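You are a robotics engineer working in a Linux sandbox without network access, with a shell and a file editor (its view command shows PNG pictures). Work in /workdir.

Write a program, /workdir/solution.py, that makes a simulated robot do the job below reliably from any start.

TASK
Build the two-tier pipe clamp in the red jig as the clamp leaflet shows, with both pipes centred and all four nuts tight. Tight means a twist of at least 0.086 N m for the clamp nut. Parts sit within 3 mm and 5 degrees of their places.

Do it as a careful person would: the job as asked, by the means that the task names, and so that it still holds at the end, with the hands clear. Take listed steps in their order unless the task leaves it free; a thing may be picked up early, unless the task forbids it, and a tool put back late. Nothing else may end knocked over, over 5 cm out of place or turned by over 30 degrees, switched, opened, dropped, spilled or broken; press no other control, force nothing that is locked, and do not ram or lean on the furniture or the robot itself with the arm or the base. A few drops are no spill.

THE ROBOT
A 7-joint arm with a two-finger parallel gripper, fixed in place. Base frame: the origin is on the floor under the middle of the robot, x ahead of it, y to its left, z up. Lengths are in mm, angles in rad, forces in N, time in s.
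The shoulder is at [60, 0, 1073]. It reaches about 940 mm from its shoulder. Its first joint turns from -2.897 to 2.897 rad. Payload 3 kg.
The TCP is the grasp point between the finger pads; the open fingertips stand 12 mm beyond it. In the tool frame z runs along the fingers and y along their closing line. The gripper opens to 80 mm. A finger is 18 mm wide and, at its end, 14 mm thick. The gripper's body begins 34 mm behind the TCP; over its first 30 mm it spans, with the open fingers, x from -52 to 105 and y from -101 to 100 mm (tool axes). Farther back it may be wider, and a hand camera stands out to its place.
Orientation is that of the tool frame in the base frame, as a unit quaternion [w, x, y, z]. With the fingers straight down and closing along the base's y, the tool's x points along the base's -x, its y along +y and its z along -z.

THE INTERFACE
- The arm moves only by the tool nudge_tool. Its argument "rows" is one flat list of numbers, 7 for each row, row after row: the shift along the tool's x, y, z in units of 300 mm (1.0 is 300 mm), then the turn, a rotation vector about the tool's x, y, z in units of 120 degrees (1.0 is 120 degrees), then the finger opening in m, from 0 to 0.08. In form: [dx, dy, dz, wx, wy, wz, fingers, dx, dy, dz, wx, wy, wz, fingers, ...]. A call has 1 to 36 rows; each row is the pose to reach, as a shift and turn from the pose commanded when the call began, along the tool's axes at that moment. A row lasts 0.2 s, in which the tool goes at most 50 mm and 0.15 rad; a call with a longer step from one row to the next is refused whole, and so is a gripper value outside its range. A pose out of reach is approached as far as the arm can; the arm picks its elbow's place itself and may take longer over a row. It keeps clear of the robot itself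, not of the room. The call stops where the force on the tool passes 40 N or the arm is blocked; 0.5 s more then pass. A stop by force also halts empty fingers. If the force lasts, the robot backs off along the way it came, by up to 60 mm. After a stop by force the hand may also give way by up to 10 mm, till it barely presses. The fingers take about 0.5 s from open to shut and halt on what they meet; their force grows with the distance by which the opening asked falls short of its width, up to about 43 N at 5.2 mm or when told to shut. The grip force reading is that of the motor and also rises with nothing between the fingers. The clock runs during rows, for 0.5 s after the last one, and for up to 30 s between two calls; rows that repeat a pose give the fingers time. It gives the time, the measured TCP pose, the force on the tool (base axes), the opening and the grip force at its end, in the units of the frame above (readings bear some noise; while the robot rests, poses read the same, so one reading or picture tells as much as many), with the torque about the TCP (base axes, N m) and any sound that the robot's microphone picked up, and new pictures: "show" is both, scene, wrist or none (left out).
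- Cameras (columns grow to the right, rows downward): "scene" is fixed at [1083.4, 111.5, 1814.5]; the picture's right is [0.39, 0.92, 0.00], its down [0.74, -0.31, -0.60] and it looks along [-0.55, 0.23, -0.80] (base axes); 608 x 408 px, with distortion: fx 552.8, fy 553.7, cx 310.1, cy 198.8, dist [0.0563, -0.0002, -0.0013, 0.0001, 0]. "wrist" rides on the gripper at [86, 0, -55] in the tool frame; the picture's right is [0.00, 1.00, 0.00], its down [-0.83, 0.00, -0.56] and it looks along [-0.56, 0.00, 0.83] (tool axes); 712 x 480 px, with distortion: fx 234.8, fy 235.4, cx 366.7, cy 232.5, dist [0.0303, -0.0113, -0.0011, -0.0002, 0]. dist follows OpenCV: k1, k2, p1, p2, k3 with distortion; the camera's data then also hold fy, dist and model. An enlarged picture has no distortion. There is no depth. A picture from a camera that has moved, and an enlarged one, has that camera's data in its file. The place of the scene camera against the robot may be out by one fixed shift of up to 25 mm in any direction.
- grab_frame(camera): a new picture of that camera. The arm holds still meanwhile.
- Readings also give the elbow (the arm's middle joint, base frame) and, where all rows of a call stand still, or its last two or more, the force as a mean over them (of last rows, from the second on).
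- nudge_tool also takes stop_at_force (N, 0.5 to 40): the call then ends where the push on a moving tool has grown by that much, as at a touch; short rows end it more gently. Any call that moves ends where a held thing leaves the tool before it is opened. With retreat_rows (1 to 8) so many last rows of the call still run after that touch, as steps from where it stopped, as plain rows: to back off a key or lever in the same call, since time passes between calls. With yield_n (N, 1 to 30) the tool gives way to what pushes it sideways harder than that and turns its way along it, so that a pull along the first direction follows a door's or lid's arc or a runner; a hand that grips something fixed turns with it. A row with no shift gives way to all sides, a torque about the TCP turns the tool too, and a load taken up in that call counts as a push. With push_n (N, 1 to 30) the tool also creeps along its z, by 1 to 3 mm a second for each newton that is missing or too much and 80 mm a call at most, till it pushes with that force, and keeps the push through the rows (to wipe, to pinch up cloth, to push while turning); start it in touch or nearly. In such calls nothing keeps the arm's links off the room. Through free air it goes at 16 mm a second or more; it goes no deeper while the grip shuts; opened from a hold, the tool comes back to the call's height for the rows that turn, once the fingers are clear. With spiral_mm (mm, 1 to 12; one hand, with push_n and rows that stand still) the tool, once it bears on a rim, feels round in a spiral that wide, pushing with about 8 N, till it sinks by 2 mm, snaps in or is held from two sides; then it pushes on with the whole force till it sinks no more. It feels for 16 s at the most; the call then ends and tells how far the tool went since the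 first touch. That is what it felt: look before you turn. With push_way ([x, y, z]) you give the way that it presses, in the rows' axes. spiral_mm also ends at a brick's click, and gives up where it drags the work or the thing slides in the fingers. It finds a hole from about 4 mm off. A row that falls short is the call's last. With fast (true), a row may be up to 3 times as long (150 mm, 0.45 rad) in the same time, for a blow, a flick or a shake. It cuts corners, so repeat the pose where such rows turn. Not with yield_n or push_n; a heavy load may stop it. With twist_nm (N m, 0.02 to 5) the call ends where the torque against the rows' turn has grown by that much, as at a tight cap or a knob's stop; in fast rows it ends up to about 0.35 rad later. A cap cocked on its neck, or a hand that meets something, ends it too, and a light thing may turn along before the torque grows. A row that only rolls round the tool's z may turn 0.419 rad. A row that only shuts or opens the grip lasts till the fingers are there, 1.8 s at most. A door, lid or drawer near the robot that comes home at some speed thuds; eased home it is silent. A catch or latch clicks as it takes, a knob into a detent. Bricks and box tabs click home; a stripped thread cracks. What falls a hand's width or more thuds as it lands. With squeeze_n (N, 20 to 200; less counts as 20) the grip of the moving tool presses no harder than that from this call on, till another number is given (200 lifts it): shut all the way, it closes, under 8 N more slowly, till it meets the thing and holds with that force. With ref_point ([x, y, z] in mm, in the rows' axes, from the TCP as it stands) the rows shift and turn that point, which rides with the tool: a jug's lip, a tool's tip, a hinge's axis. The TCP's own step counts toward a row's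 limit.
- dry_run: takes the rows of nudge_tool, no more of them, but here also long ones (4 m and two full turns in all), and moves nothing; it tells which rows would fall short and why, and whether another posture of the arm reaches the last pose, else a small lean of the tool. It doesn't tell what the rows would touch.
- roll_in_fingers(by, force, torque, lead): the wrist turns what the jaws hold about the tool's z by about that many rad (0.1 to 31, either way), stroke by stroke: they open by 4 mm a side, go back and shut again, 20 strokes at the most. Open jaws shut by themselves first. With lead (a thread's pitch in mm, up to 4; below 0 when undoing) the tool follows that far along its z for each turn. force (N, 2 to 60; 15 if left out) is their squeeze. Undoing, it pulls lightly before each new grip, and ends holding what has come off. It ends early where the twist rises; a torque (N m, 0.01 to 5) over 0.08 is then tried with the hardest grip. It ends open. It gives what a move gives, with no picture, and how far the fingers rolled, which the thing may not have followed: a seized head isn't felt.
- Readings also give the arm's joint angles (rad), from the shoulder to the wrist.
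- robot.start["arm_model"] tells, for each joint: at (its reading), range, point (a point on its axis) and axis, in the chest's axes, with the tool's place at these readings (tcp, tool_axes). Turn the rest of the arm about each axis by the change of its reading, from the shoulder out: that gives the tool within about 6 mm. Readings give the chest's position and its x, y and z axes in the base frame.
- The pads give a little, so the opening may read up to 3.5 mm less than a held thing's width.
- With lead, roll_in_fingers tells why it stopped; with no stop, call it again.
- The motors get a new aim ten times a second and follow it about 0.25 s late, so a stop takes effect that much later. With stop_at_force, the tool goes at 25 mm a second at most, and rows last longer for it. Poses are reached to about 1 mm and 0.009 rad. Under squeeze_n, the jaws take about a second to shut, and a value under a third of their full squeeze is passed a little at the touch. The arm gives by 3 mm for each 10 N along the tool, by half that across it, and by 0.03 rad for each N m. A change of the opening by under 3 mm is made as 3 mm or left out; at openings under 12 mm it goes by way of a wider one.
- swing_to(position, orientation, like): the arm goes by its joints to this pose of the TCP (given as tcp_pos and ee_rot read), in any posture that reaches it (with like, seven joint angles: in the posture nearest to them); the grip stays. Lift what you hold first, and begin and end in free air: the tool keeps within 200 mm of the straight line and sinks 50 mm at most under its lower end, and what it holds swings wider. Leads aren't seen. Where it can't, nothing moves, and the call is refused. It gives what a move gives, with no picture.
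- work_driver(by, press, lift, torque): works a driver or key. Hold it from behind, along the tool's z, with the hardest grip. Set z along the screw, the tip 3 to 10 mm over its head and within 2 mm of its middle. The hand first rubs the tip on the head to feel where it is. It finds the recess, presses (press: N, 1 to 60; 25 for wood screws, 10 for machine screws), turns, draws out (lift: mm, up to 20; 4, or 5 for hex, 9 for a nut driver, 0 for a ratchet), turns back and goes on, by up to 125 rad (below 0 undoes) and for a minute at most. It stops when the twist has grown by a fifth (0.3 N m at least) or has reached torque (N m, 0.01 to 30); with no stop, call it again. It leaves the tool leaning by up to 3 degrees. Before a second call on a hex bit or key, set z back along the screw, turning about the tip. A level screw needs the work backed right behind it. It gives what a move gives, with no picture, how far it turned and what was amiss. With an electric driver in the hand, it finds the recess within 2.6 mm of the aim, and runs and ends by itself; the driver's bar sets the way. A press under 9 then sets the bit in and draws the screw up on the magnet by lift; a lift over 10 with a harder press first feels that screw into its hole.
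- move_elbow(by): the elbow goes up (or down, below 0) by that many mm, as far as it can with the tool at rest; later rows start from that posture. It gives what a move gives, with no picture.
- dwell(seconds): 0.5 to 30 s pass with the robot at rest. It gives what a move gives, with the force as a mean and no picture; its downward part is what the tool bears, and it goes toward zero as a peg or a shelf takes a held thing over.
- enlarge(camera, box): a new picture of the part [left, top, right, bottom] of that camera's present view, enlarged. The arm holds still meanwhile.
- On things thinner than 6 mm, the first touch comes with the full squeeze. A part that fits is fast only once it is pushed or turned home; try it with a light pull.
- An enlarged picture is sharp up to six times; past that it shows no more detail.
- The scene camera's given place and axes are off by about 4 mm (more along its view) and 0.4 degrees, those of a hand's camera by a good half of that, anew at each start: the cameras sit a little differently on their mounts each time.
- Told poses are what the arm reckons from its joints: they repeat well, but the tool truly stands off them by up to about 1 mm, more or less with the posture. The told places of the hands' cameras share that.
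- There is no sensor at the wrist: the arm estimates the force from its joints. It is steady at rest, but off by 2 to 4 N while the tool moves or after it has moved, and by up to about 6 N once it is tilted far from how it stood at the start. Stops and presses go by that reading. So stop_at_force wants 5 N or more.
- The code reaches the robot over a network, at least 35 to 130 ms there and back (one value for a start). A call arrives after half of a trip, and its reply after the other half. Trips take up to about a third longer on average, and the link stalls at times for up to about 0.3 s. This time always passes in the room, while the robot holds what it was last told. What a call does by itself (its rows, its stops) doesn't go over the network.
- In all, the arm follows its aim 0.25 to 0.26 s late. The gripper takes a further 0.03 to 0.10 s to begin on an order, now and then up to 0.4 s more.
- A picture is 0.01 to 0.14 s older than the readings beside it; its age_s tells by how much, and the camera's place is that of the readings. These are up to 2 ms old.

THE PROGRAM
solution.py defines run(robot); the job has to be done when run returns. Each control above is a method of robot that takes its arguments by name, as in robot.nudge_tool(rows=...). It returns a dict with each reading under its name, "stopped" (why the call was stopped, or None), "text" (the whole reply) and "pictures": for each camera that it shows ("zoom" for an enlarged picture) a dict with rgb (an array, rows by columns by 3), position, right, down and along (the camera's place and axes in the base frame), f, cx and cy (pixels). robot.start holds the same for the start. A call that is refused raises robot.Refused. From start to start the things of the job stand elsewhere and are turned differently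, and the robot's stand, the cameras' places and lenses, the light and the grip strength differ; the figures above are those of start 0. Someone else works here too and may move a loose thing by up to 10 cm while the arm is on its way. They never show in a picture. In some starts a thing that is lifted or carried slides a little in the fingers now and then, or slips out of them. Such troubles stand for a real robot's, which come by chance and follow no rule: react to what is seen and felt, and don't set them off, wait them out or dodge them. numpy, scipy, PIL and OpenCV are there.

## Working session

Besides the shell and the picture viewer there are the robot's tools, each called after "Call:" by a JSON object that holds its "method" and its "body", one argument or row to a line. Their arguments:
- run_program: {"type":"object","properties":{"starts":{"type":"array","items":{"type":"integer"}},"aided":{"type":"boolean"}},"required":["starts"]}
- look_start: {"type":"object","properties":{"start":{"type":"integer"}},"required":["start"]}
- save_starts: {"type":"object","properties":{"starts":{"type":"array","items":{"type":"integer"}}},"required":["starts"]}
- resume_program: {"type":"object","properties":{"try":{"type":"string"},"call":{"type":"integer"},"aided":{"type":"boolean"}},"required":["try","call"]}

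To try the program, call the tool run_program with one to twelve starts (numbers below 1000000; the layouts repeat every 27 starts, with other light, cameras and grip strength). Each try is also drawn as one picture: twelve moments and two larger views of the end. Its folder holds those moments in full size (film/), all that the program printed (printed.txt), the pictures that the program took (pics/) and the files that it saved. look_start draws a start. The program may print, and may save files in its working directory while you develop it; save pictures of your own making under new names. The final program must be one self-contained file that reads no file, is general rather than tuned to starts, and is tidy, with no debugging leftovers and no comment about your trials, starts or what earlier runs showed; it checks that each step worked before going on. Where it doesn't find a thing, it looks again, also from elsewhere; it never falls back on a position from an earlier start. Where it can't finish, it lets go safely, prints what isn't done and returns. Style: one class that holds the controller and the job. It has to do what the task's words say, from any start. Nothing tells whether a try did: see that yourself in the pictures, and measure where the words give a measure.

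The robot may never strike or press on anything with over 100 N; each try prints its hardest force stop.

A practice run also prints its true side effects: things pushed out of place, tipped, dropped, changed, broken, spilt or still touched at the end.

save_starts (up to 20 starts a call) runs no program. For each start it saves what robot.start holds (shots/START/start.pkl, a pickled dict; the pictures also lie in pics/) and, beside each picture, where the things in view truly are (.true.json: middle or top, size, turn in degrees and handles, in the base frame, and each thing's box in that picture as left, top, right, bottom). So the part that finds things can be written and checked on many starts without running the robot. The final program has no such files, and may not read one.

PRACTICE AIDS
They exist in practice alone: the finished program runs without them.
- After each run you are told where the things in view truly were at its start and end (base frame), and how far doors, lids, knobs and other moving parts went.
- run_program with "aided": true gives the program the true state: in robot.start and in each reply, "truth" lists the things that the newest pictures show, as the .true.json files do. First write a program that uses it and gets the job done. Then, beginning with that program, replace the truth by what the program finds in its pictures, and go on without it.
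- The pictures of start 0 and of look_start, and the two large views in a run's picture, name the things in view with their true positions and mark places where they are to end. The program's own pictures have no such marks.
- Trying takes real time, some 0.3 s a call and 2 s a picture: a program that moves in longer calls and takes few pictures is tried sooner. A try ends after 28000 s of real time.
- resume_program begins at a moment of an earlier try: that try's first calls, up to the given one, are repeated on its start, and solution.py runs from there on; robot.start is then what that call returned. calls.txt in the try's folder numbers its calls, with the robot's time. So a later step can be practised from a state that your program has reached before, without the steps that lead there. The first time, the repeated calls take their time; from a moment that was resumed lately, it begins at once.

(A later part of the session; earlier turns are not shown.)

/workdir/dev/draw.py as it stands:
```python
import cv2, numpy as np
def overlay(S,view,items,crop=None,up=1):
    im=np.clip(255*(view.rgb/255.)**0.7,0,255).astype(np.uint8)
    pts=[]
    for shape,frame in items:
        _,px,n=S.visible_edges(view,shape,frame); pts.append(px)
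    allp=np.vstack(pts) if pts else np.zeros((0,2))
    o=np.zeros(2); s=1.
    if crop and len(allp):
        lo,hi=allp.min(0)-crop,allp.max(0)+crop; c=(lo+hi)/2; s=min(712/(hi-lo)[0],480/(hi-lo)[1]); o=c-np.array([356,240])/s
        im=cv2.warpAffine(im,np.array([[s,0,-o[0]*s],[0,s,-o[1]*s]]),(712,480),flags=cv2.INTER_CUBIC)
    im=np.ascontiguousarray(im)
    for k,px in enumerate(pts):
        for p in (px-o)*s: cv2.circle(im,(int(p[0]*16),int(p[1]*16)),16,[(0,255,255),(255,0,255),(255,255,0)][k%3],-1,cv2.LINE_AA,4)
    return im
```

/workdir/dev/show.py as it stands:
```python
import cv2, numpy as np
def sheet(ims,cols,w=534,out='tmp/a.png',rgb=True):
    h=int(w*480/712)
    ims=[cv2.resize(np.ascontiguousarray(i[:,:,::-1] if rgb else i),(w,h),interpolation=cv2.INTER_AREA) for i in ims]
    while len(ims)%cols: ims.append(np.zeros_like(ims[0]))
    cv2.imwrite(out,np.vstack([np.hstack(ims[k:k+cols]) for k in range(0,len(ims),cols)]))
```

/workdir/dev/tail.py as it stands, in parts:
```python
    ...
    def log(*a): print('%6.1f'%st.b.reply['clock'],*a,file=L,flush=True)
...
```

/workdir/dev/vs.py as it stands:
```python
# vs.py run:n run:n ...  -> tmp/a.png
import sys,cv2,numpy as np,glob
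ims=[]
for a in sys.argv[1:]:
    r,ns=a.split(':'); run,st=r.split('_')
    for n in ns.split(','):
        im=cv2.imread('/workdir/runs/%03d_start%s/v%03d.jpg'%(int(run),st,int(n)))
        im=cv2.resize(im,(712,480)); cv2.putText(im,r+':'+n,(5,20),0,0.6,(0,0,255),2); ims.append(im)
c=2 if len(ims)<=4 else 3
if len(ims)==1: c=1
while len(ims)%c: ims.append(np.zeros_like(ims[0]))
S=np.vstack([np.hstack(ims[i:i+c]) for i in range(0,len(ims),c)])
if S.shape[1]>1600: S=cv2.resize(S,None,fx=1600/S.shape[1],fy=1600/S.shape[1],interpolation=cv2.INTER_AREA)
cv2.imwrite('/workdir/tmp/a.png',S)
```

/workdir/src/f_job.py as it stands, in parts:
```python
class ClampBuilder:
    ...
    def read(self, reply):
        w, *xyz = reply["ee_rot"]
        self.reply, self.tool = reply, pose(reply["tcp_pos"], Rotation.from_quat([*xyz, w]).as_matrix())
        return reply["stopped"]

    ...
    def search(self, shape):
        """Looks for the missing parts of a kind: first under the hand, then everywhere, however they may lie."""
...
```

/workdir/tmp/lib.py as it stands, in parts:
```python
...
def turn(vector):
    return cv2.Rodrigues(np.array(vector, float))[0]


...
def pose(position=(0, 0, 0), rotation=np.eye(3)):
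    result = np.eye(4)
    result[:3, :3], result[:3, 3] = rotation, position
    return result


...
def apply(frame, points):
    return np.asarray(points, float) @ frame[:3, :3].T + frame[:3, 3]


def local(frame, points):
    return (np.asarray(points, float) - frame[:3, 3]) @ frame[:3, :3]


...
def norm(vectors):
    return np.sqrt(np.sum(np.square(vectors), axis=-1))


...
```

```bash
cd /workdir; awk '/DONE 15/{f=1} f' runs/029_start128/log.txt | head -75 | cut -c1-260
```

```text
 431.6 DONE 15 silver cover plate cpu 1.9 real 890
 431.6  grasp nut [253.5  69.8   9. ] y5.6 t0.0 grip [-0.7 -0.  11. ] y-90.0 t176.0 w 17 awk 1.6 strain 1.1 lean 0.07 cost 4.7 wt 0.2 cpu 5.6
 442.2   v145 settle nut m0.89 d [ 0.3  0.3 -0.3] a0.1 at [698.4 474.8 752.9] y1.3 t0.0
 442.2  grasp nut [253.8  70.1   8.7] y5.5 t0.0 grip [-1.  0. 11.] y-90.0 t177.3 w 17 awk 1.5 strain 1.3 lean 0.05 cost 3.7 wt 0.2 cpu 5.5
 448.9    before dwell [696.9, 474.1, 777.7]
 448.9    call dwell {'seconds': 0.8} ->  t 450.3 tcp [696.8, 474.0, 777.2] F [-0.1, 0.3, 1.3] T [0.01, -0.02, 0.01] gap 26.9 q7 -1.237
 451.9    before dwell [698.0, 473.2, 777.3]
 451.9    call dwell {'seconds': 0.8} ->  t 453.2 tcp [698.1, 473.0, 777.4] F [-0.3, -0.4, 1.0] T [0.25, -0.17, 0.07] gap 26.9 q7 -1.234
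 455.2   felt short 0.0 F [-1.1, -0.8, 1.2]
 457.6  taken gap 16.3 q [-2.1 -1.2  2.2  0.9  0.9  1.3 -1.2]
 457.6   v146 fit nut m0.79 d [-0.5 -0.1 -0.5] a0.3 at [-1.3 -0.1  9.8] y-89.9 t176.9
 460.2   v147 fit nut m0.92 d [-0.2  0.1  0.5] a0.1 at [-1.5 -0.  10.3] y-89.9 t176.9
 460.2   v148 fit stud plate m0.59 d [-0.2  0.3  0.2] a0.1 at [441.2 425.9 814.9] y176.0 t0.1
 460.2   v148 best_fit stud plate m0.60 d [ 0.  -0.1  0. ] a0.1 at [441.2 425.8 814.9] y176.0 t0.1
 464.0    call nudge_tool {'stop_at_force': 6.0} -> stopped in row 2: the force on the tool changed by as much as was aske t 465.3 tcp [390.9, 405.4, 876.3] F [-0.2, -0.1, 1.6] T [-0.03, -0.1, -0.18] gap 16.3 q7 -2.149
 465.3   felt short 1.4 F [-0.2, -0.1, 1.6]
 465.3  lowered [0.5 0.5 7.2] y-120.0 t0.3 fall 0 F [-0.2, -0.1, 1.6]
 465.3    call roll_in_fingers {'by': 15.707963267948966, 'lead': np.float64(1.5), 'torque': 0.18} ->  t 514.7 tcp [389.6, 406.2, 875.1] F [-0.1, 0.3, -0.3] T [-0.03, -0.19, -0.02] gap 26.2 q7 0.768
 465.3    TEXT ['fingers rolled: 15.708']
 514.7   v149 best_fit nut m0.18 d [-0.4  0.2 -3.1] a1.2 at [390.  405.9 861.7] y-123.6 t6.3
 517.4    call roll_in_fingers {'by': 15.707963267948966, 'lead': np.float64(1.5), 'torque': 0.18} -> the twist at the wrist rose to the torque asked for t 579.4 tcp [389.5, 406.0, 873.3] F [0.8, -0.2, 0.7] T [0.0, 0.12, -0.15] gap 26.2 q7 1.648
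 517.4    TEXT ['fingers rolled: 13.509']
 579.4   v150 best_fit nut m0.13 d [-0.2  0.   1.8] a0.2 at [388.9 405.  864.8] y-177.7 t6.3
 582.3    call roll_in_fingers {'by': 15.707963267948966, 'lead': np.float64(1.5), 'torque': 0.18} -> the grip shut on nothing t 615.2 tcp [395.3, 400.8, 875.2] F [0.2, 0.1, 1.2] T [0.03, -0.12, -0.19] gap 0.0 q7 -0.461
 582.3    TEXT ['fingers rolled: 1.902']
 615.2   v151 best_fit nut m0.00 d [0. 0. 0.] a0.0 at [396.1 402.3 865. ] y-50.1 t4.4
 617.0 SETBACK RuntimeError('the nut has fallen off its stud')
 622.4  area v152 [-43.1 -25.8  -0. ]
 622.4   v153 settle nut m0.53 d [0.4 0.  4. ] a0.2 at [367.5 410.3 759.4] y-43.9 t90.0
 622.4   v154 settle nut m0.52 d [-0.3  7.5 -7.2] a0.6 at [368.5 410.1 768.2] y-65.2 t90.0
 622.4   v155 settle nut m0.48 d [-0.1 -0.6  1.5] a0.4 at [371.1 403.  796.9] y-140.6 t90.0
 622.4   v156 settle nut m0.64 d [ 1.  -1.1  4.2] a178.1 at [374.4 402.7 819.6] y80.7 t88.1
 622.4   v157 settle nut m0.72 d [ 0.  -0.1 -0.8] a0.4 at [389.2 406.8 860.3] y-120.4 t0.0
 622.4  grasp nut [-49.7 -20.4 115.8] y-116.2 t0.0 grip [ 0.   0.  10.5] y30.0 t180.0 w 17 awk 1.1 strain 0.0 lean 0.00 cost 2.5 wt -0.1 cpu 0.1
 640.3   v158 settle nut m0.64 d [-0.2  0.1 -1.4] a0.0 at [388.9 406.9 858.9] y-120.4 t0.0
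 640.3  grasp nut [-50.  -20.3 114.5] y-116.3 t0.0 grip [ 0.   0.  10.5] y30.0 t180.0 w 17 awk 1.1 strain 0.0 lean 0.00 cost 2.2 wt -0.1 cpu 0.1
 645.4   felt short 0.0 F [-0.1, -0.4, 1.2]
 647.4  taken gap 16.7 q [-1.1 -0.5  2.   2.3  0.6  0.8 -1.1]
 647.4   v159 fit nut m0.14 d [ 5.9 -0.3 -4. ] a1.6 at [ 5.6 -0.3  6.5] y29.9 t178.7
 647.4   v159 best_fit nut m0.30 d [-9.1  1.   8. ] a5.2 at [-3.5  0.6 14.5] y30.0 t176.1
 647.4  set down [-168.   -84.     9.5] y-120.0 t0.0 cpu 0.0
 647.4    call nudge_tool {} -> stopped in row 3: the held thing left the tool; the commanded pose is  t 649.1 tcp [358.3, 391.5, 899.9] F [-1.3, -1.9, -0.5] T [0.15, -0.3, -0.09] gap 0.0 q7 -1.051
 649.1 SETBACK RuntimeError('stopped in row 3: the held thing left the tool; the commanded pose is now the measured one')
 654.4  area v160 [-79.3 -37.8  -0.1]
 654.4   v161 settle nut m0.53 d [ 5.4  1.  -8.7] a179.1 at [462.7 452.2 746.7] y172.0 t88.9
 654.4   v162 settle nut m0.39 d [ 4.1  1.4 -7.4] a36.8 at [461.6 452.6 748. ] y179.6 t86.7
 654.4   v163 settle nut m0.52 d [ 2.9  0.5 -5.7] a4.0 at [474.7 450.6 749.7] y-88.4 t90.0
 654.4   v164 settle nut m0.31 d [ 1.1 -0.7  1.6] a6.8 at [452.5 447.3 777. ] y-132.5 t77.0
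 654.4   v165 settle nut m0.43 d [-6.   0.1  0.2] a24.7 at [436.1 448.8 775.6] y-40.9 t77.0
 654.4   v166 settle nut m0.37 d [-7.5  1.5 -4.8] a11.7 at [433.6 445.4 790.6] y-14.1 t76.5
 654.4   v167 settle nut m0.36 d [-5.1 -2.6 12.5] a1.0 at [453.1 438.4 807.9] y-53.4 t90.0
 654.4   v168 settle nut m0.29 d [ 1.2  0.8 -4.4] a0.4 at [428.  448.8 811.7] y-168.4 t75.3
 654.4   v169 settle nut m0.41 d [-0.6 -0.4  1.8] a2.6 at [425.4 439.3 817.2] y-170.6 t77.0
 654.4   v170 settle nut m0.36 d [ 0.1 -0.1 -0.3] a0.9 at [449.9 436.9 815.1] y-50.8 t90.0
 654.4   v171 settle nut m0.59 d [ 0.3  0.  -1.1] a0.8 at [390.  405.2 859.9] y-60.2 t0.0
 654.4   v172 settle nut m0.60 d [ 0.3  0.  -1.2] a0.9 at [390.1 405.2 859.8] y59.7 t0.0
 654.4  grasp nut [-48.7 -21.9 115.4] y63.9 t0.0 grip [ 0.   0.  10.5] y-150.0 t180.0 w 17 awk 1.1 strain 0.0 lean 0.00 cost 2.6 wt -0.1 cpu 0.1
 677.0   v173 settle nut m0.63 d [ 0.1  0.2 -0.8] a0.1 at [390.2 405.4 859. ] y59.5 t0.0
 677.0  grasp nut [-48.6 -21.7 114.6] y63.7 t0.0 grip [ 0.   0.  10.5] y-150.0 t180.0 w 17 awk 1.1 strain 0.0 lean 0.00 cost 2.1 wt -0.1 cpu 0.1
 682.1   felt short 0.0 F [0.4, -0.3, 1.0]
 684.1  taken gap 16.7 q [-1.1 -0.5  2.   2.3  0.6  0.8 -1.1]
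 684.1   v174 fit nut m0.15 d [ 5.7 -0.3 -3.8] a1.1 at [ 5.5 -0.3  6.7] y-150.3 t178.8
 684.1   v174 best_fit nut m0.30 d [-7.4  0.   7.9] a6.6 at [-1.9 -0.3 14.6] y-149.9 t174.5
 684.1  set down [-168.   -84.     9.5] y60.0 t0.0 cpu 0.0
 684.1    call nudge_tool {} -> stopped in row 1: the held thing left the tool; the commanded pose is  t 685.3 tcp [390.9, 404.8, 896.7] F [-0.3, 0.1, -1.0] T [-0.03, -0.07, -0.05] gap 0.0 q7 -1.124
 685.3 SETBACK RuntimeError('stopped in row 1: the held thing left the tool; the commanded pose is now the measured one')
 690.2  area v175 [-47.8 -22.1  -0. ]
 690.2   v176 settle nut m0.44 d [-3.7  0.5  5.5] a3.6 at [558.5 400.8 760.9] y-54.1 t64.2
 690.2   v177 settle nut m0.74 d [ 0.2 -3.3  0.6] a178.5 at [369.8 403.7 756. ] y-92.5 t88.5
 690.2   v178 settle nut m0.77 d [ 1.1 -2.9  4.7] a176.2 at [372.3 403.2 780.1] y-87.8 t86.0
 690.2   v179 settle nut m0.79 d [ 0.6 -0.7  0.1] a178.6 at [374.9 400.1 815.5] y-93.2 t88.5
 690.2   v180 settle nut m0.68 d [-0.  -3.7 -0.9] a41.8 at [389.3 405.6 860.1] y-60.8 t0.0
 690.2  grasp nut [-49.5 -21.5 115.7] y-56.6 t0.0 grip [ 0.   0.  10.5] y-30.0 t180.0 w 17 awk 1.1 strain 0.0 lean 0.00 cost 2.5 wt -0.1 cpu 0.1
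 703.8   v181 settle nut m0.62 d [ 0.1 -0.1 -1.1] a0.2 at [389.4 405.4 859. ] y-61.0 t0.0
 703.8  grasp nut [-49.4 -21.7 114.6] y-56.8 t0.0 grip [-0.  -0.  10.5] y-30.0 t180.0 w 17 awk 1.1 strain 0.0 lean 0.00 cost 2.1 wt -0.1 cpu 0.1
```

View /workdir/runs/029_start128/film.png

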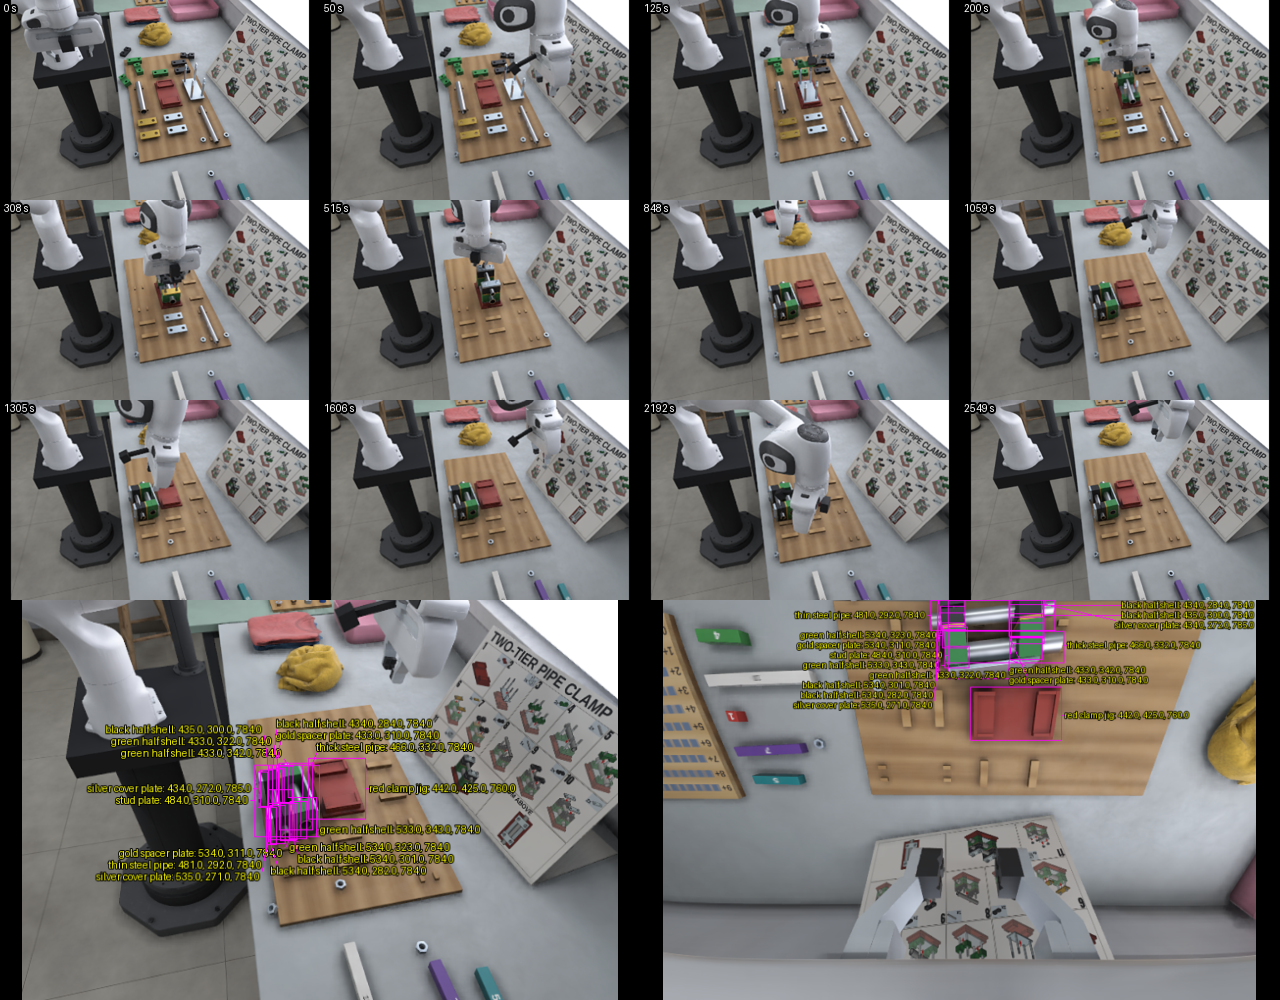

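```bash
cd /workdir && cat > tmp/t10.py <<'E'
import sys,re; sys.path.insert(0,'/workdir/dev')
from common import *
rows=[]
for f in sorted(glob.glob('runs/02[1-9]*/log.txt')):
    L=open(f).read().split('\n'); k=0
    for i,l in enumerate(L):
        if ' lowered' in l: k=0
        m=re.search(r'fit stud plate m\S+ d .* at \[(.*)\] y(\S+)',l)
        if m: clamp=pose(np.array(m[1].split(),float),turn(Z*np.radians(float(m[2]))))
        if 'call roll_in_fingers' in l and "'by': 15" in l:
            j=next((j for j in range(i,i+5) if 'best_fit nut' in L[j]),None)
            if j is None: continue
            m=re.search(r'v(\d+) best_fit nut m(\S+) d \[(.*)\] a\S+ at \[(.*)\] y(\S+) t(\S+)',L[j]); tcp=np.array(eval(re.search(r'tcp (\[.*?\])',l)[1]))
            p=local(clamp,np.array(m[4].split(),float)); t=local(clamp,tcp); st=np.sign(p)*(50,22.5,0)+Z*44
            rows.append(dict(run=f.split('/')[1],v=int(m[1]),k=k,m=float(m[2]),tilt=float(m[6]),p=p-st,t=t-st,clamp=clamp,seat=apply(clamp,st),stop=l.split('->')[1].split(' t ')[0].strip()[:30],rolled=float(re.search(r'rolled: (\S+?)\'',L[i+1])[1]))); k+=1
pickle.dump(rows,open('tmp/rolls.pkl','wb'))
print(len(rows),np.percentile([r['m'] for r in rows],(0,1,2,5,10,50)),np.percentile([r['tilt'] for r in rows],(50,75,90,95,99,100)))
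for k in range(4):
    a=[r for r in rows if r['k']==k]
    print(k,len(a),'nut z',np.percentile([r['p'][2] for r in a],(0,5,50,95,100)),'tcp z',np.percentile([r['t'][2] for r in a],(0,5,50,95,100)),'tcp off',np.percentile([norm(r['t'][:2]) for r in a],(50,95,100)))
from collections import Counter
print(Counter((r['k'],r['stop']) for r in rows))
for r in sorted(rows,key=lambda r:r['m'])[:16]: print(r['run'],r['v'],r['k'],r['m'],r['tilt'],r['p'],r['t'],r['stop'],r['rolled'])
E
python3 tmp/t10.py; python3 dev/vs.py 029_start128:147,149,150,151,157,158
```

```text
391 [0.   0.57 0.59 0.62 0.64 0.72] [0.3  0.5  0.7  1.   1.83 6.3 ]
0 127 nut z [2.5  2.83 3.5  4.2  5.5 ] tcp z [11.9  12.63 14.1  15.8  16.2 ] tcp off [0.73 1.37 2.07]
1 127 nut z [-1.1 -0.7 -0.1  0.6  5.9] tcp z [ 8.6   9.03 10.8  12.   14.4 ] tcp off [0.76 1.42 1.9 ]
2 127 nut z [-1.4  -0.77 -0.1   0.5   6.1 ] tcp z [ 9.7 10.  10.5 11.2 16.3] tcp off [0.77 1.62 8.2 ]
3 9 nut z [-0.4  -0.32  0.3   1.34  1.7 ] tcp z [ 9.5   9.7  10.4  11.56 12.  ] tcp off [0.67 2.11 2.35]
Counter({(0, ''): 127, (2, 'the twist at the wrist rose to'): 126, (1, 'the twist at the wrist rose to'): 125, (3, 'the twist at the wrist rose to'): 9, (1, ''): 2, (4, 'the twist at the wrist rose to'): 1, (2, 'the grip shut on nothing'): 1})
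029_start128 151 2 0.0 4.4 [-6.65  4.09  6.1 ] [-5.96  5.64 16.3 ] the grip shut on nothing 1.902
029_start128 150 1 0.13 6.3 [0.72 1.9  5.9 ] [ 0.19  0.86 14.4 ] the twist at the wrist rose to 13.509
029_start128 149 0 0.18 6.3 [-0.31  0.92  2.8 ] [ 0.11  0.65 16.2 ]  15.708
025_start112 194 2 0.57 0.4 [-0.64 -0.9   0.2 ] [-0.09 -0.45 11.  ] the twist at the wrist rose to 1.1
025_start113 161 3 0.57 0.6 [-0.41  0.09  0.3 ] [-0.41  0.19 10.9 ] the twist at the wrist rose to 1.065
021_start89 170 0 0.58 0.2 [ 0.4  -1.08  3.4 ] [ 0.36 -0.68 14.1 ]  15.708
021_start93 160 0 0.58 0.2 [-0.2   1.19  3.3 ] [-0.09  0.89 13.6 ]  15.708
021_start95 168 0 0.58 0.2 [0.44 0.5  3.2 ] [ 0.32  0.7  14.  ]  15.708
025_start113 148 0 0.59 0.4 [0.91 1.32 3.7 ] [ 0.52  0.92 14.  ]  15.708
029_start138 216 0 0.59 0.1 [ 0.42 -0.11  3.5 ] [ 0.59  0.57 15.5 ]  15.708
029_start143 181 0 0.59 0.5 [0.16 0.18 3.7 ] [ 0.24  0.49 13.5 ]  15.708
021_start85 176 0 0.6 0.3 [0.96 0.06 2.6 ] [ 0.27  0.23 13.3 ]  15.708
021_start90 158 0 0.6 1.0 [ 0.   -0.22  3.6 ] [ 0.01 -0.12 14.  ]  15.708
026_start122 165 0 0.6 0.6 [-0.92 -0.61  3.4 ] [-0.55 -0.18 15.1 ]  15.708
026_start126 208 0 0.61 0.6 [0.4  0.45 3.4 ] [-0.09  0.23 13.9 ]  15.708
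021_start106 144 0 0.62 0.1 [0.23 0.07 3.1 ] [ 0.71 -0.18 14.  ]  15.708[ WARN:0@0.010] global loadsave.cpp:275 findDecoder imread_('/workdir/runs/029_startstart128/v147.jpg'): can't open/read file: check file path/integrity
Traceback (most recent call last):
  File "/workdir/dev/vs.py", line 8, in <module>
    im=cv2.resize(im,(712,480)); cv2.putText(im,r+':'+n,(5,20),0,0.6,(0,0,255),2); ims.append(im)
cv2.error: OpenCV(4.12.0) /io/opencv/modules/imgproc/src/resize.cpp:4208: error: (-215:Assertion failed) !ssize.empty() in function 'resize'
```

View /workdir/tmp/a.png

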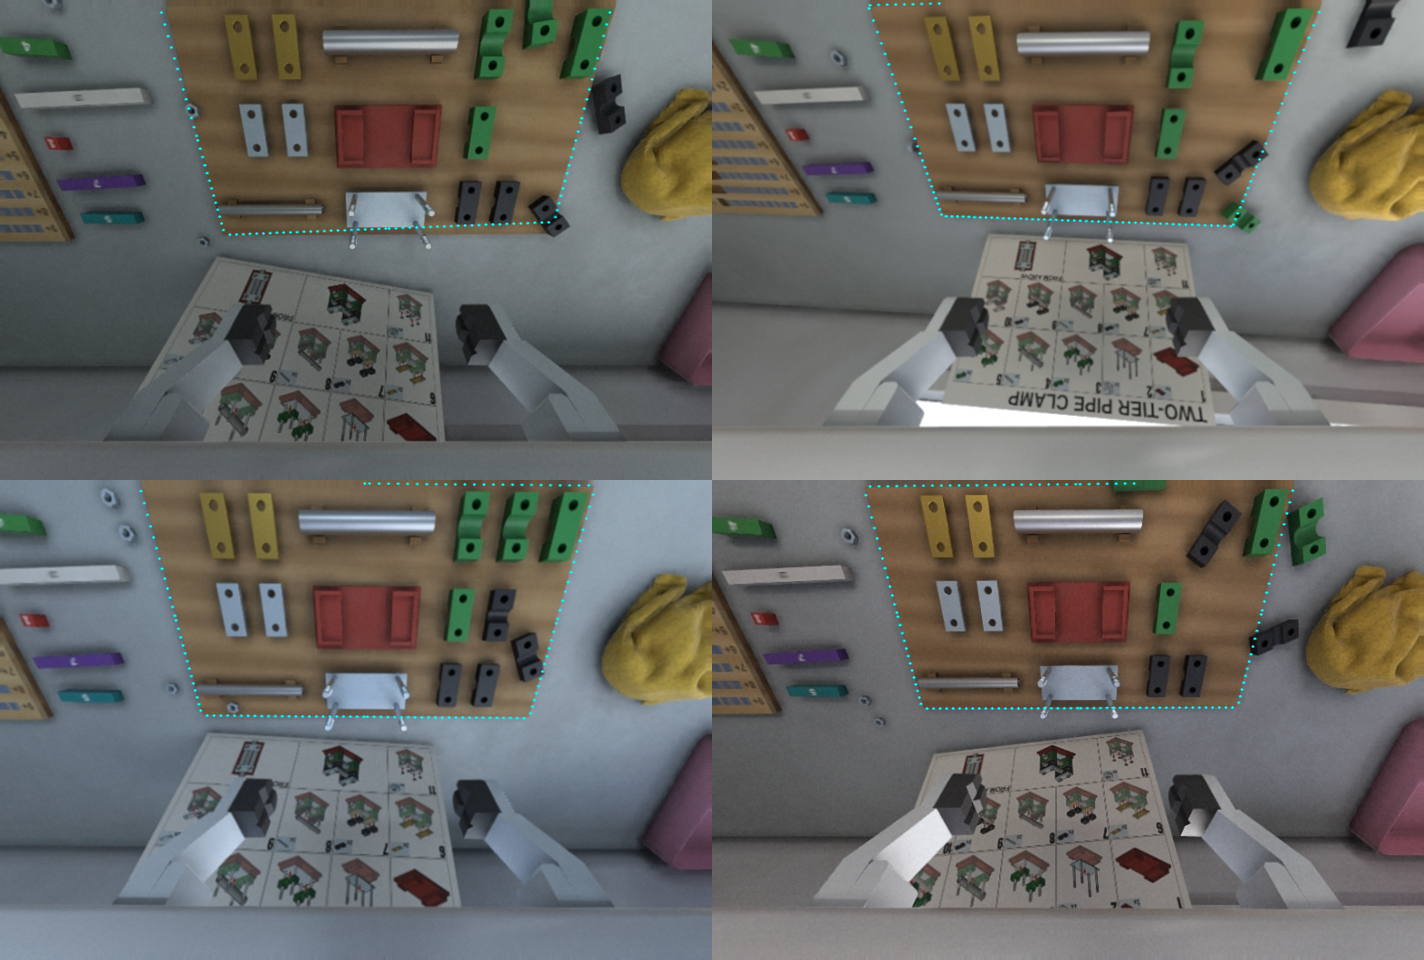

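```bash
cd /workdir && python3 dev/vs.py 029_128:147,149,150,151,157,158; grep -n "roll_in" runs/029_start128/calls.txt | head -4
```

```text
480:480 514.7 s roll_in_fingers
485:485 579.4 s roll_in_fingers
490:490 615.2 s roll_in_fingers
```

View /workdir/tmp/a.png

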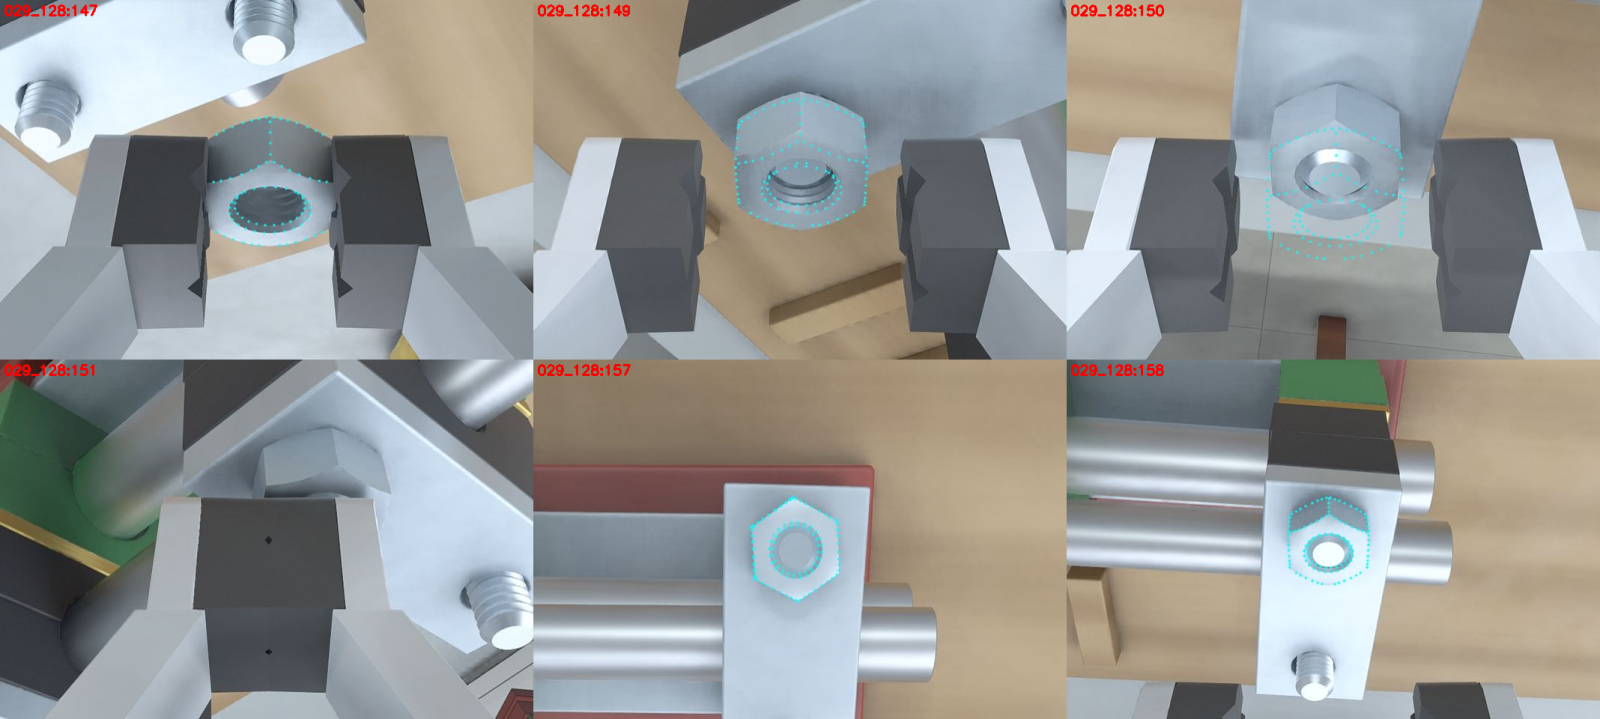

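```bash
cd /workdir && for s in 127 138 139 140 141 142 143; do echo == $s; grep -E "seating|DONE" runs/029_start$s/log.txt | awk '/DONE 10/{f=1} f' | awk '{printf "%s:%s ", $2, substr($3,1,5)}'; echo; done; awk '/DONE 10/{f=1} /DONE 15/{f=0} f' runs/029_start141/log.txt | grep -v "grasp\|dwell" | cut -c1-200;  awk '/INJECT/{f=1} f' runs/029_start141/log.txt | cut -c1-200; awk '/INJECT/{f=1} f' runs/029_start138/log.txt | cut -c1-200
```

```text
== 127
DONE:10 seating:0.020 DONE:11 seating:0.435 DONE:12 seating:0.994 DONE:13 seating:-0.70 DONE:14 seating:-0.11 DONE:15 DONE:16 DONE:17 DONE:18 DONE:19 seating:-0.19 seating:6.119 seating:-0.20 
== 138
DONE:10 seating:-0.57 DONE:11 seating:0.056 DONE:12 seating:0.506 DONE:13 seating:0.039 DONE:14 seating:0.232 DONE:15 DONE:16 DONE:17 DONE:18 DONE:19 seating:0.396 seating:6.427 seating:-2.38 
== 139
DONE:10 seating:-0.86 seating:-0.62 DONE:11 seating:1.027 DONE:12 seating:0.155 DONE:13 seating:-0.25 DONE:14 seating:1.218 DONE:15 DONE:16 DONE:17 DONE:18 DONE:19 seating:-0.17 seating:-4.19 seating:-0.50 
== 140
DONE:10 seating:1.677 seating:-0.53 DONE:11 seating:-0.78 DONE:12 seating:0.012 DONE:13 seating:0.501 DONE:14 seating:0.696 DONE:15 DONE:16 DONE:17 DONE:18 DONE:19 seating:0.182 seating:3.588 seating:0.012 
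== 141
DONE:10 seating:0.534 DONE:11 seating:0.430 DONE:12 seating:0.351 DONE:13 seating:0.421 DONE:14 seating:-0.29 DONE:15 DONE:16 DONE:17 DONE:18 DONE:19 seating:2.502 seating:-6.98 seating:0.570 
== 142
DONE:10 seating:-0.06 DONE:11 seating:0.960 DONE:12 seating:-0.35 DONE:13 seating:0.370 DONE:14 seating:1.017 DONE:15 DONE:16 DONE:17 DONE:18 DONE:19 seating:1.564 seating:-6.36 seating:0.165 
== 143
DONE:10 seating:0.343 DONE:11 seating:-0.81 DONE:12 seating:-0.71 DONE:13 seating:0.603 DONE:14 seating:0.516 DONE:15 DONE:16 DONE:17 DONE:18 DONE:19 seating:0.546 seating:4.294 seating:-0.26 
 369.5 DONE 10 black half shell cpu 2.0 real 675
 373.4   v119 settle thin pipe m0.68 d [-1.1 -0.6  0.1] a0.1 at [663.5 477.8 756.7] y137.0 t0.0
 373.4   v119 best_fit thin pipe m0.71 d [-0.1  0.3 -1.9] a0.0 at [663.5 477.8 756.9] y137.0 t0.0
 379.2   felt short 0.0 F [-1.2, -0.9, 0.8]
 381.8  taken gap 17.5 q [ 0.9  1.  -0.4  1.1  0.4  1.1 -1.9]
 381.8   v120 fit thin pipe m0.26 d [-3.3  0.1  0.4] a0.2 at [9.6 0.1 6.6] y-180.0 t179.2
 381.8   v120 best_fit thin pipe m0.69 d [ 4.2 -0.  -0.4] a0.4 at [13.8  0.1  6.3] y-180.0 t179.6
 384.6   v121 fit thin pipe m0.74 d [ 1.4 -0.2 -1.5] a0.2 at [14.3 -0.1  4.8] y-179.9 t179.7
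 384.6   v122 fit stud plate m0.73 d [-0.8  0.2 -0.2] a0.0 at [449.8 527.5 815. ] y137.2 t0.0
 389.7   felt short 0.4 F [-1.0, 0.6, -1.1]
 389.7  lowered [0.6 0.2 0.4] y-0.2 t0.2 fall 0.0 F [-1.0, 0.6, -1.1]
 394.7   v123 fit stud plate m0.65 d [ 1.   1.1 -1. ] a0.2 at [450.8 528.6 814. ] y137.1 t0.2
 394.7   v123 best_fit stud plate m0.66 d [0. 0. 0.] a0.1 at [450.8 528.6 814. ] y137.1 t0.3
 394.7   v124 best_fit thin pipe m0.50 d [-18.9  15.7  -0.7] a0.1 at [449.5 527.9 830.3] y137.2 t0.0
 394.7  seating 0.5340842502421893
 394.7 DONE 11 thin pipe cpu 3.1 real 719
 400.1   v125 settle black half shell m0.91 d [ 0.   0.9 -1.9] a0.3 at [419.6 692.6 755.1] y-43.3 t180.0
 405.6   felt short 0.0 F [-0.6, -0.5, -1.0]
 408.5  taken gap 69.5 q [ 1.3  1.  -0.4  1.   0.3  1.2 -1.4]
 408.5   v126 fit black half shell m0.82 d [-0.1 -0.4 -1.8] a0.2 at [-0.6 -0.4  7.3] y-0.1 t0.2
 410.1   v127 fit black half shell m0.82 d [0.3 0.4 0.9] a0.1 at [-0.3  0.   8.3] y0.0 t0.1
 410.1   v128 fit stud plate m0.64 d [-0.5 -0.9  0.5] a0.1 at [450.3 527.6 814.5] y137.2 t0.0
 410.1   v128 best_fit stud plate m0.64 d [0. 0. 0.] a0.0 at [450.3 527.6 814.5] y137.2 t0.0
 416.3   felt short 0.0 F [-1.1, -2.0, -0.6]
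 416.3  lowered [0.4 0.6 0.4] y-0.2 t0.2 fall 0.0 F [-1.1, -2.0, -0.6]
 418.2   v129 fit stud plate m0.67 d [-0.3  0.5  0.6] a0.1 at [450.  528.2 815.1] y137.3 t0.1
 418.2   v129 best_fit stud plate m0.68 d [-0.  0. -0.] a0.0 at [450.  528.2 815.1] y137.3 t0.1
 418.2   v130 fit black half shell m0.80 d [-0.1 -0.7 -1.1] a0.5 at [413.2 561.4 839. ] y-42.2 t179.8
 418.2  seating 0.4300185301555065
 418.2 DONE 12 black half shell cpu 2.0 real 760
 421.9   v131 settle black half shell m0.92 d [-0.1  1.  -1.1] a0.1 at [375.7 733.8 756. ] y-43.1 t180.0
 425.8   felt short 0.0 F [0.8, -1.9, -1.6]
 428.9  taken gap 69.2 q [ 1.3  1.  -0.3  0.9  0.5  1.2 -1.4]
 428.9   v132 fit black half shell m0.79 d [-0.3  0.3 -0.4] a0.2 at [2.1 0.3 9.9] y0.2 t11.7
 431.2   v133 fit black half shell m0.69 d [-0.  -0.5 -0.3] a0.2 at [ 2.  -0.1  9.6] y0.0 t11.6
 431.2   v134 fit stud plate m0.61 d [ 0.1 -0.7 -0.5] a0.1 at [450.1 527.4 814.6] y137.1 t0.0
 431.2   v134 best_fit stud plate m0.61 d [-0. -0.  0.] a0.0 at [450.1 527.4 814.6] y137.1 t0.0
 437.1   felt short 0.0 F [0.0, -0.2, 0.2]
 437.1  lowered [ 0.2  0.5 -0. ] y-0.1 t0.2 fall 0.0 F [0.0, -0.2, 0.2]
 439.0   v135 fit stud plate m0.56 d [0.2 0.3 0.3] a0.2 at [450.3 527.8 814.9] y137.3 t0.1
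 439.0   v135 best_fit stud plate m0.56 d [-0.1  0.1 -0. ] a0.0 at [450.2 527.8 814.9] y137.3 t0.2
 439.0   v136 fit black half shell m0.67 d [-0.4 -1.  -0.6] a0.2 at [486.6 492.9 839.3] y-42.7 t179.8
 439.0  seating 0.35103649432039585
 439.0 DONE 13 black half shell cpu 2.1 real 800
 442.5   v137 settle silver cover plate m0.93 d [-0.3 -0.5 -1.5] a0.3 at [541.8 427.4 759.5] y136.8 t0.0
 445.2   felt short 0.1 F [0.5, -0.7, 0.2]
 447.6  taken gap 70.0 q [ 1.   0.5 -0.4  1.8  0.5  0.9 -2. ]
 447.6   v138 fit silver cover plate m0.77 d [-0.4 -0.1 -0.5] a0.5 at [ 1.2 -0.1  5.5] y-179.7 t168.6
 449.8   v139 fit silver cover plate m0.73 d [-0.1  0.1 -0.1] a0.3 at [1.  0.  5.4] y-179.9 t168.7
 449.8   v140 fit stud plate m0.58 d [ 0.  -0.6 -0.1] a0.1 at [450.3 527.1 814.8] y137.1 t0.0
 449.8   v140 best_fit stud plate m0.58 d [ 0. -0.  0.] a0.0 at [450.3 527.1 814.8] y137.1 t0.0
 454.9   felt short 0.0 F [0.2, -0.6, -1.7]
 454.9  lowered [ 0.6 -0.   4.9] y0.4 t0.3 fall 5.233333333333334 F [0.2, -0.6, -1.7]
 456.7   v141 fit stud plate m0.58 d [0.2 0.6 0.3] a0.1 at [450.5 527.7 815.2] y137.2 t0.0
 456.7   v141 best_fit stud plate m0.58 d [ 0. -0.  0.] a0.0 at [450.5 527.7 815.2] y137.2 t0.0
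 456.7   v142 fit silver cover plate m0.86 d [-0.5  0.  -0.9] a0.7 at [413.2 561.7 850.8] y137.6 t0.6
 456.7  seating 0.4216130904037666
 456.7 DONE 14 silver cover plate cpu 1.8 real 842
 460.5   v143 settle silver cover plate m0.93 d [-0.3 -0.2 -1.1] a0.2 at [585.4 386.8 759.9] y136.8 t0.0
 464.6   felt short 0.0 F [-1.7, -0.1, -0.6]
 467.1  taken gap 69.8 q [ 1.1  0.6 -0.5  1.8  0.4  0.8 -2. ]
 467.1   v144 fit silver cover plate m0.76 d [ 0.5 -0.4 -0.6] a0.5 at [ 0.8 -0.4  4.6] y-179.5 t179.8
 468.9   v145 fit silver cover plate m0.82 d [-0.5  0.5  1.1] a0.5 at [0.3 0.1 5.7] y-179.9 t179.6
 468.9   v146 fit stud plate m0.50 d [-0.4 -0.2 -0.5] a0.1 at [450.1 527.5 814.6] y137.2 t0.1
 468.9   v146 best_fit stud plate m0.51 d [-0.1  0.  -0. ] a0.0 at [450.  527.5 814.6] y137.2 t0.1
 474.3   felt short 0.0 F [0.3, -0.9, -0.8]
 474.3  lowered [-0.2  0.1  4.6] y-0.1 t0.2 fall 5.233333333333334 F [0.3, -0.9, -0.8]
 476.1   v147 fit stud plate m0.49 d [0.1 0.1 0.3] a0.1 at [450.2 527.6 814.9] y137.2 t0.1
 476.1   v147 best_fit stud plate m0.50 d [-0.1  0.1 -0.1] a0.0 at [450.1 527.6 814.9] y137.3 t0.1
 476.1   v148 fit silver cover plate m0.86 d [-0.1 -0.5 -0.5] a0.3 at [486.8 493.1 851. ] y137.0 t0.2
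 476.1  seating -0.2997025813797187
1089.0 INJECT -5.960260301240558
1092.0   v179 fit stud plate m0.59 d [-0.4 -0.6 -0.4] a0.3 at [450.5 526.6 814.6] y136.7 t0.1
1092.0   v179 best_fit stud plate m0.60 d [0. 0. 0.] a0.1 at [450.6 526.6 814.6] y136.7 t0.2
1092.0   v180 best_fit thin pipe m0.42 d [-18.8  16.6  -1.1] a0.2 at [449.3 526.8 830.5] y136.5 t0.0
1092.0   v180 fit thin pipe m0.41 d [-1.1  0.9  0.3] a2.4 at [448.1 527.7 830.8] y136.4 t2.4
1092.0   v180 best_fit thin pipe m0.41 d [-0.  0.  0.] a0.0 at [448.1 527.7 830.8] y136.4 t2.5
1092.0  seating 2.502983178958147
1098.6   felt short 0.0 F [0.2, -0.6, 0.7]
1105.4   v181 fit stud plate m0.64 d [ 0.  0. -0.] a0.1 at [450.6 526.6 814.6] y136.7 t0.1
1105.4   v181 best_fit stud plate m0.64 d [0. 0. 0.] a0.1 at [450.6 526.6 814.6] y136.7 t0.2
1105.4   v182 best_fit thin pipe m0.37 d [-12.6  11.   -1.2] a0.1 at [455.4 521.1 830.4] y136.6 t0.0
1105.4   v182 fit thin pipe m0.36 d [-0.2  0.2 -0.1] a0.5 at [455.2 521.3 830.3] y136.6 t0.5
1105.4   v182 best_fit thin pipe m0.36 d [-0.1  0.1 -0. ] a0.1 at [455.1 521.4 830.3] y136.6 t0.6
1105.4  seating -6.980893914271101
1112.0   felt short 0.1 F [-0.7, -1.2, 0.3]
1118.8   v183 fit stud plate m0.63 d [-0.   0.3  0.1] a0.1 at [450.6 526.9 814.8] y136.7 t0.1
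1118.8   v183 best_fit stud plate m0.63 d [0. 0. 0.] a0.0 at [450.6 526.9 814.8] y136.7 t0.1
1118.8   v184 best_fit thin pipe m0.38 d [-17.7  15.7  -1.6] a0.1 at [450.3 526.2 830.2] y136.6 t0.0
1118.8   v184 fit thin pipe m0.41 d [-0.7  0.6  0. ] a1.5 at [449.6 526.7 830.2] y136.6 t1.5
1118.8   v184 best_fit thin pipe m0.41 d [-0.  0.  0.] a0.0 at [449.6 526.7 830.2] y136.6 t1.5
1118.8  seating 0.5702220846327761
1232.3 INJECT 4.885829536065787
1235.1   v219 fit stud plate m0.65 d [ 0.3  1.  -0.2] a0.5 at [250.7 649.6 814. ] y4.8 t0.0
1235.1   v219 best_fit stud plate m0.65 d [-0.  0. -0.] a0.0 at [250.7 649.6 814. ] y4.8 t0.0
1235.1   v220 best_fit thin pipe m0.35 d [24.6  1.9 -1. ] a0.3 at [251.4 649.5 830. ] y5.1 t0.0
1235.1   v220 fit thin pipe m0.36 d [-0.3 -0.  -0.1] a0.5 at [251.1 649.5 830. ] y5.1 t0.5
1235.1   v220 best_fit thin pipe m0.36 d [-0. -0.  0.] a0.0 at [251.1 649.5 830. ] y5.1 t0.5
1235.1  seating 0.3964812212750821
1241.6   felt short 0.0 F [0.9, 0.4, 1.2]
1250.4   v221 fit stud plate m0.57 d [-0.  -0.1  0.1] a0.1 at [250.6 649.5 814.1] y4.6 t0.0
1250.4   v221 best_fit stud plate m0.57 d [-0.  0.  0.] a0.0 at [250.6 649.5 814.1] y4.6 t0.0
1250.4   v222 best_fit thin pipe m0.32 d [28.5  2.6 -1.3] a0.4 at [255.3 650.2 829.8] y5.1 t0.0
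1250.4   v222 fit thin pipe m0.34 d [1.7 0.4 0.6] a3.0 at [257.  650.5 830.4] y4.9 t3.0
1250.4   v222 best_fit thin pipe m0.36 d [-1.  -0.3 -0.4] a1.8 at [256.  650.3 830. ] y5.0 t1.2
1250.4  seating 6.427712301650832
1257.1   felt short 0.1 F [1.5, -0.4, 0.6]
1263.6   v223 fit stud plate m0.63 d [ 0.1  0.3 -0.2] a0.0 at [250.7 649.8 813.9] y4.6 t0.0
1263.6   v223 best_fit stud plate m0.63 d [0. 0. 0.] a0.0 at [250.7 649.8 813.9] y4.6 t0.0
1263.6   v224 best_fit thin pipe m0.33 d [22.1  1.6 -0.7] a0.4 at [248.9 649.5 830.2] y5.0 t0.0
1263.6   v224 fit thin pipe m0.35 d [-0.5 -0.   0. ] a0.8 at [248.4 649.5 830.3] y5.1 t0.8
1263.6   v224 best_fit thin pipe m0.37 d [-2.9 -0.7 16.6] a13.8 at [245.5 648.7 846.9] y4.7 t14.6
1263.6  seating -2.383349761788164
```

```bash
cd /workdir && for s in 127 139 140 142 143; do awk '/INJECT/{f=1} f' runs/029_start$s/log.txt | grep "thin pipe" | awk '{printf "%s %s %s %s | ", $2,$3,$6,$NF}'; echo; done; cat > tmp/t11.py <<'E'
import sys; sys.path.insert(0,'/workdir/dev')
from common import *
ims=[]
for s,n in((141,180),(138,220)):
    im=cv2.imread('runs/029_start%d/v%d.jpg'%(s,n)); ims.append(cv2.resize(im[110:370],None,fx=2.2,fy=2.2))
cv2.imwrite('tmp/a.png',np.vstack(ims))
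E
python3 tmp/t11.py
```

```text
v164 best_fit m0.51 t0.0 | v166 best_fit m0.62 t0.0 | v168 best_fit m0.52 t0.0 | 
v183 best_fit m0.37 t0.0 | v183 fit m0.35 t0.5 | v183 best_fit m0.35 t0.5 | v185 best_fit m0.39 t0.0 | v185 fit m0.39 t0.2 | v185 best_fit m0.40 t13.0 | v187 best_fit m0.35 t0.0 | v187 fit m0.36 t0.5 | v187 best_fit m0.36 t0.5 | 
v170 best_fit m0.38 t0.0 | v170 fit m0.37 t0.2 | v170 best_fit m0.37 t0.2 | v172 best_fit m0.36 t0.0 | v172 fit m0.36 t0.1 | v172 best_fit m0.36 t14.9 | v174 best_fit m0.36 t0.0 | v174 fit m0.36 t0.1 | v174 best_fit m0.36 t0.1 | 
v165 best_fit m0.38 t0.0 | v165 fit m0.41 t1.4 | v165 best_fit m0.44 t8.9 | v167 best_fit m0.33 t0.0 | v167 fit m0.34 t4.0 | v167 best_fit m0.41 t8.5 | v169 best_fit m0.60 t0.0 | v171 best_fit m0.43 t0.0 | 
v198 best_fit m0.46 t0.0 | v200 best_fit m0.47 t0.0 | v202 best_fit m0.44 t0.0 | 
```

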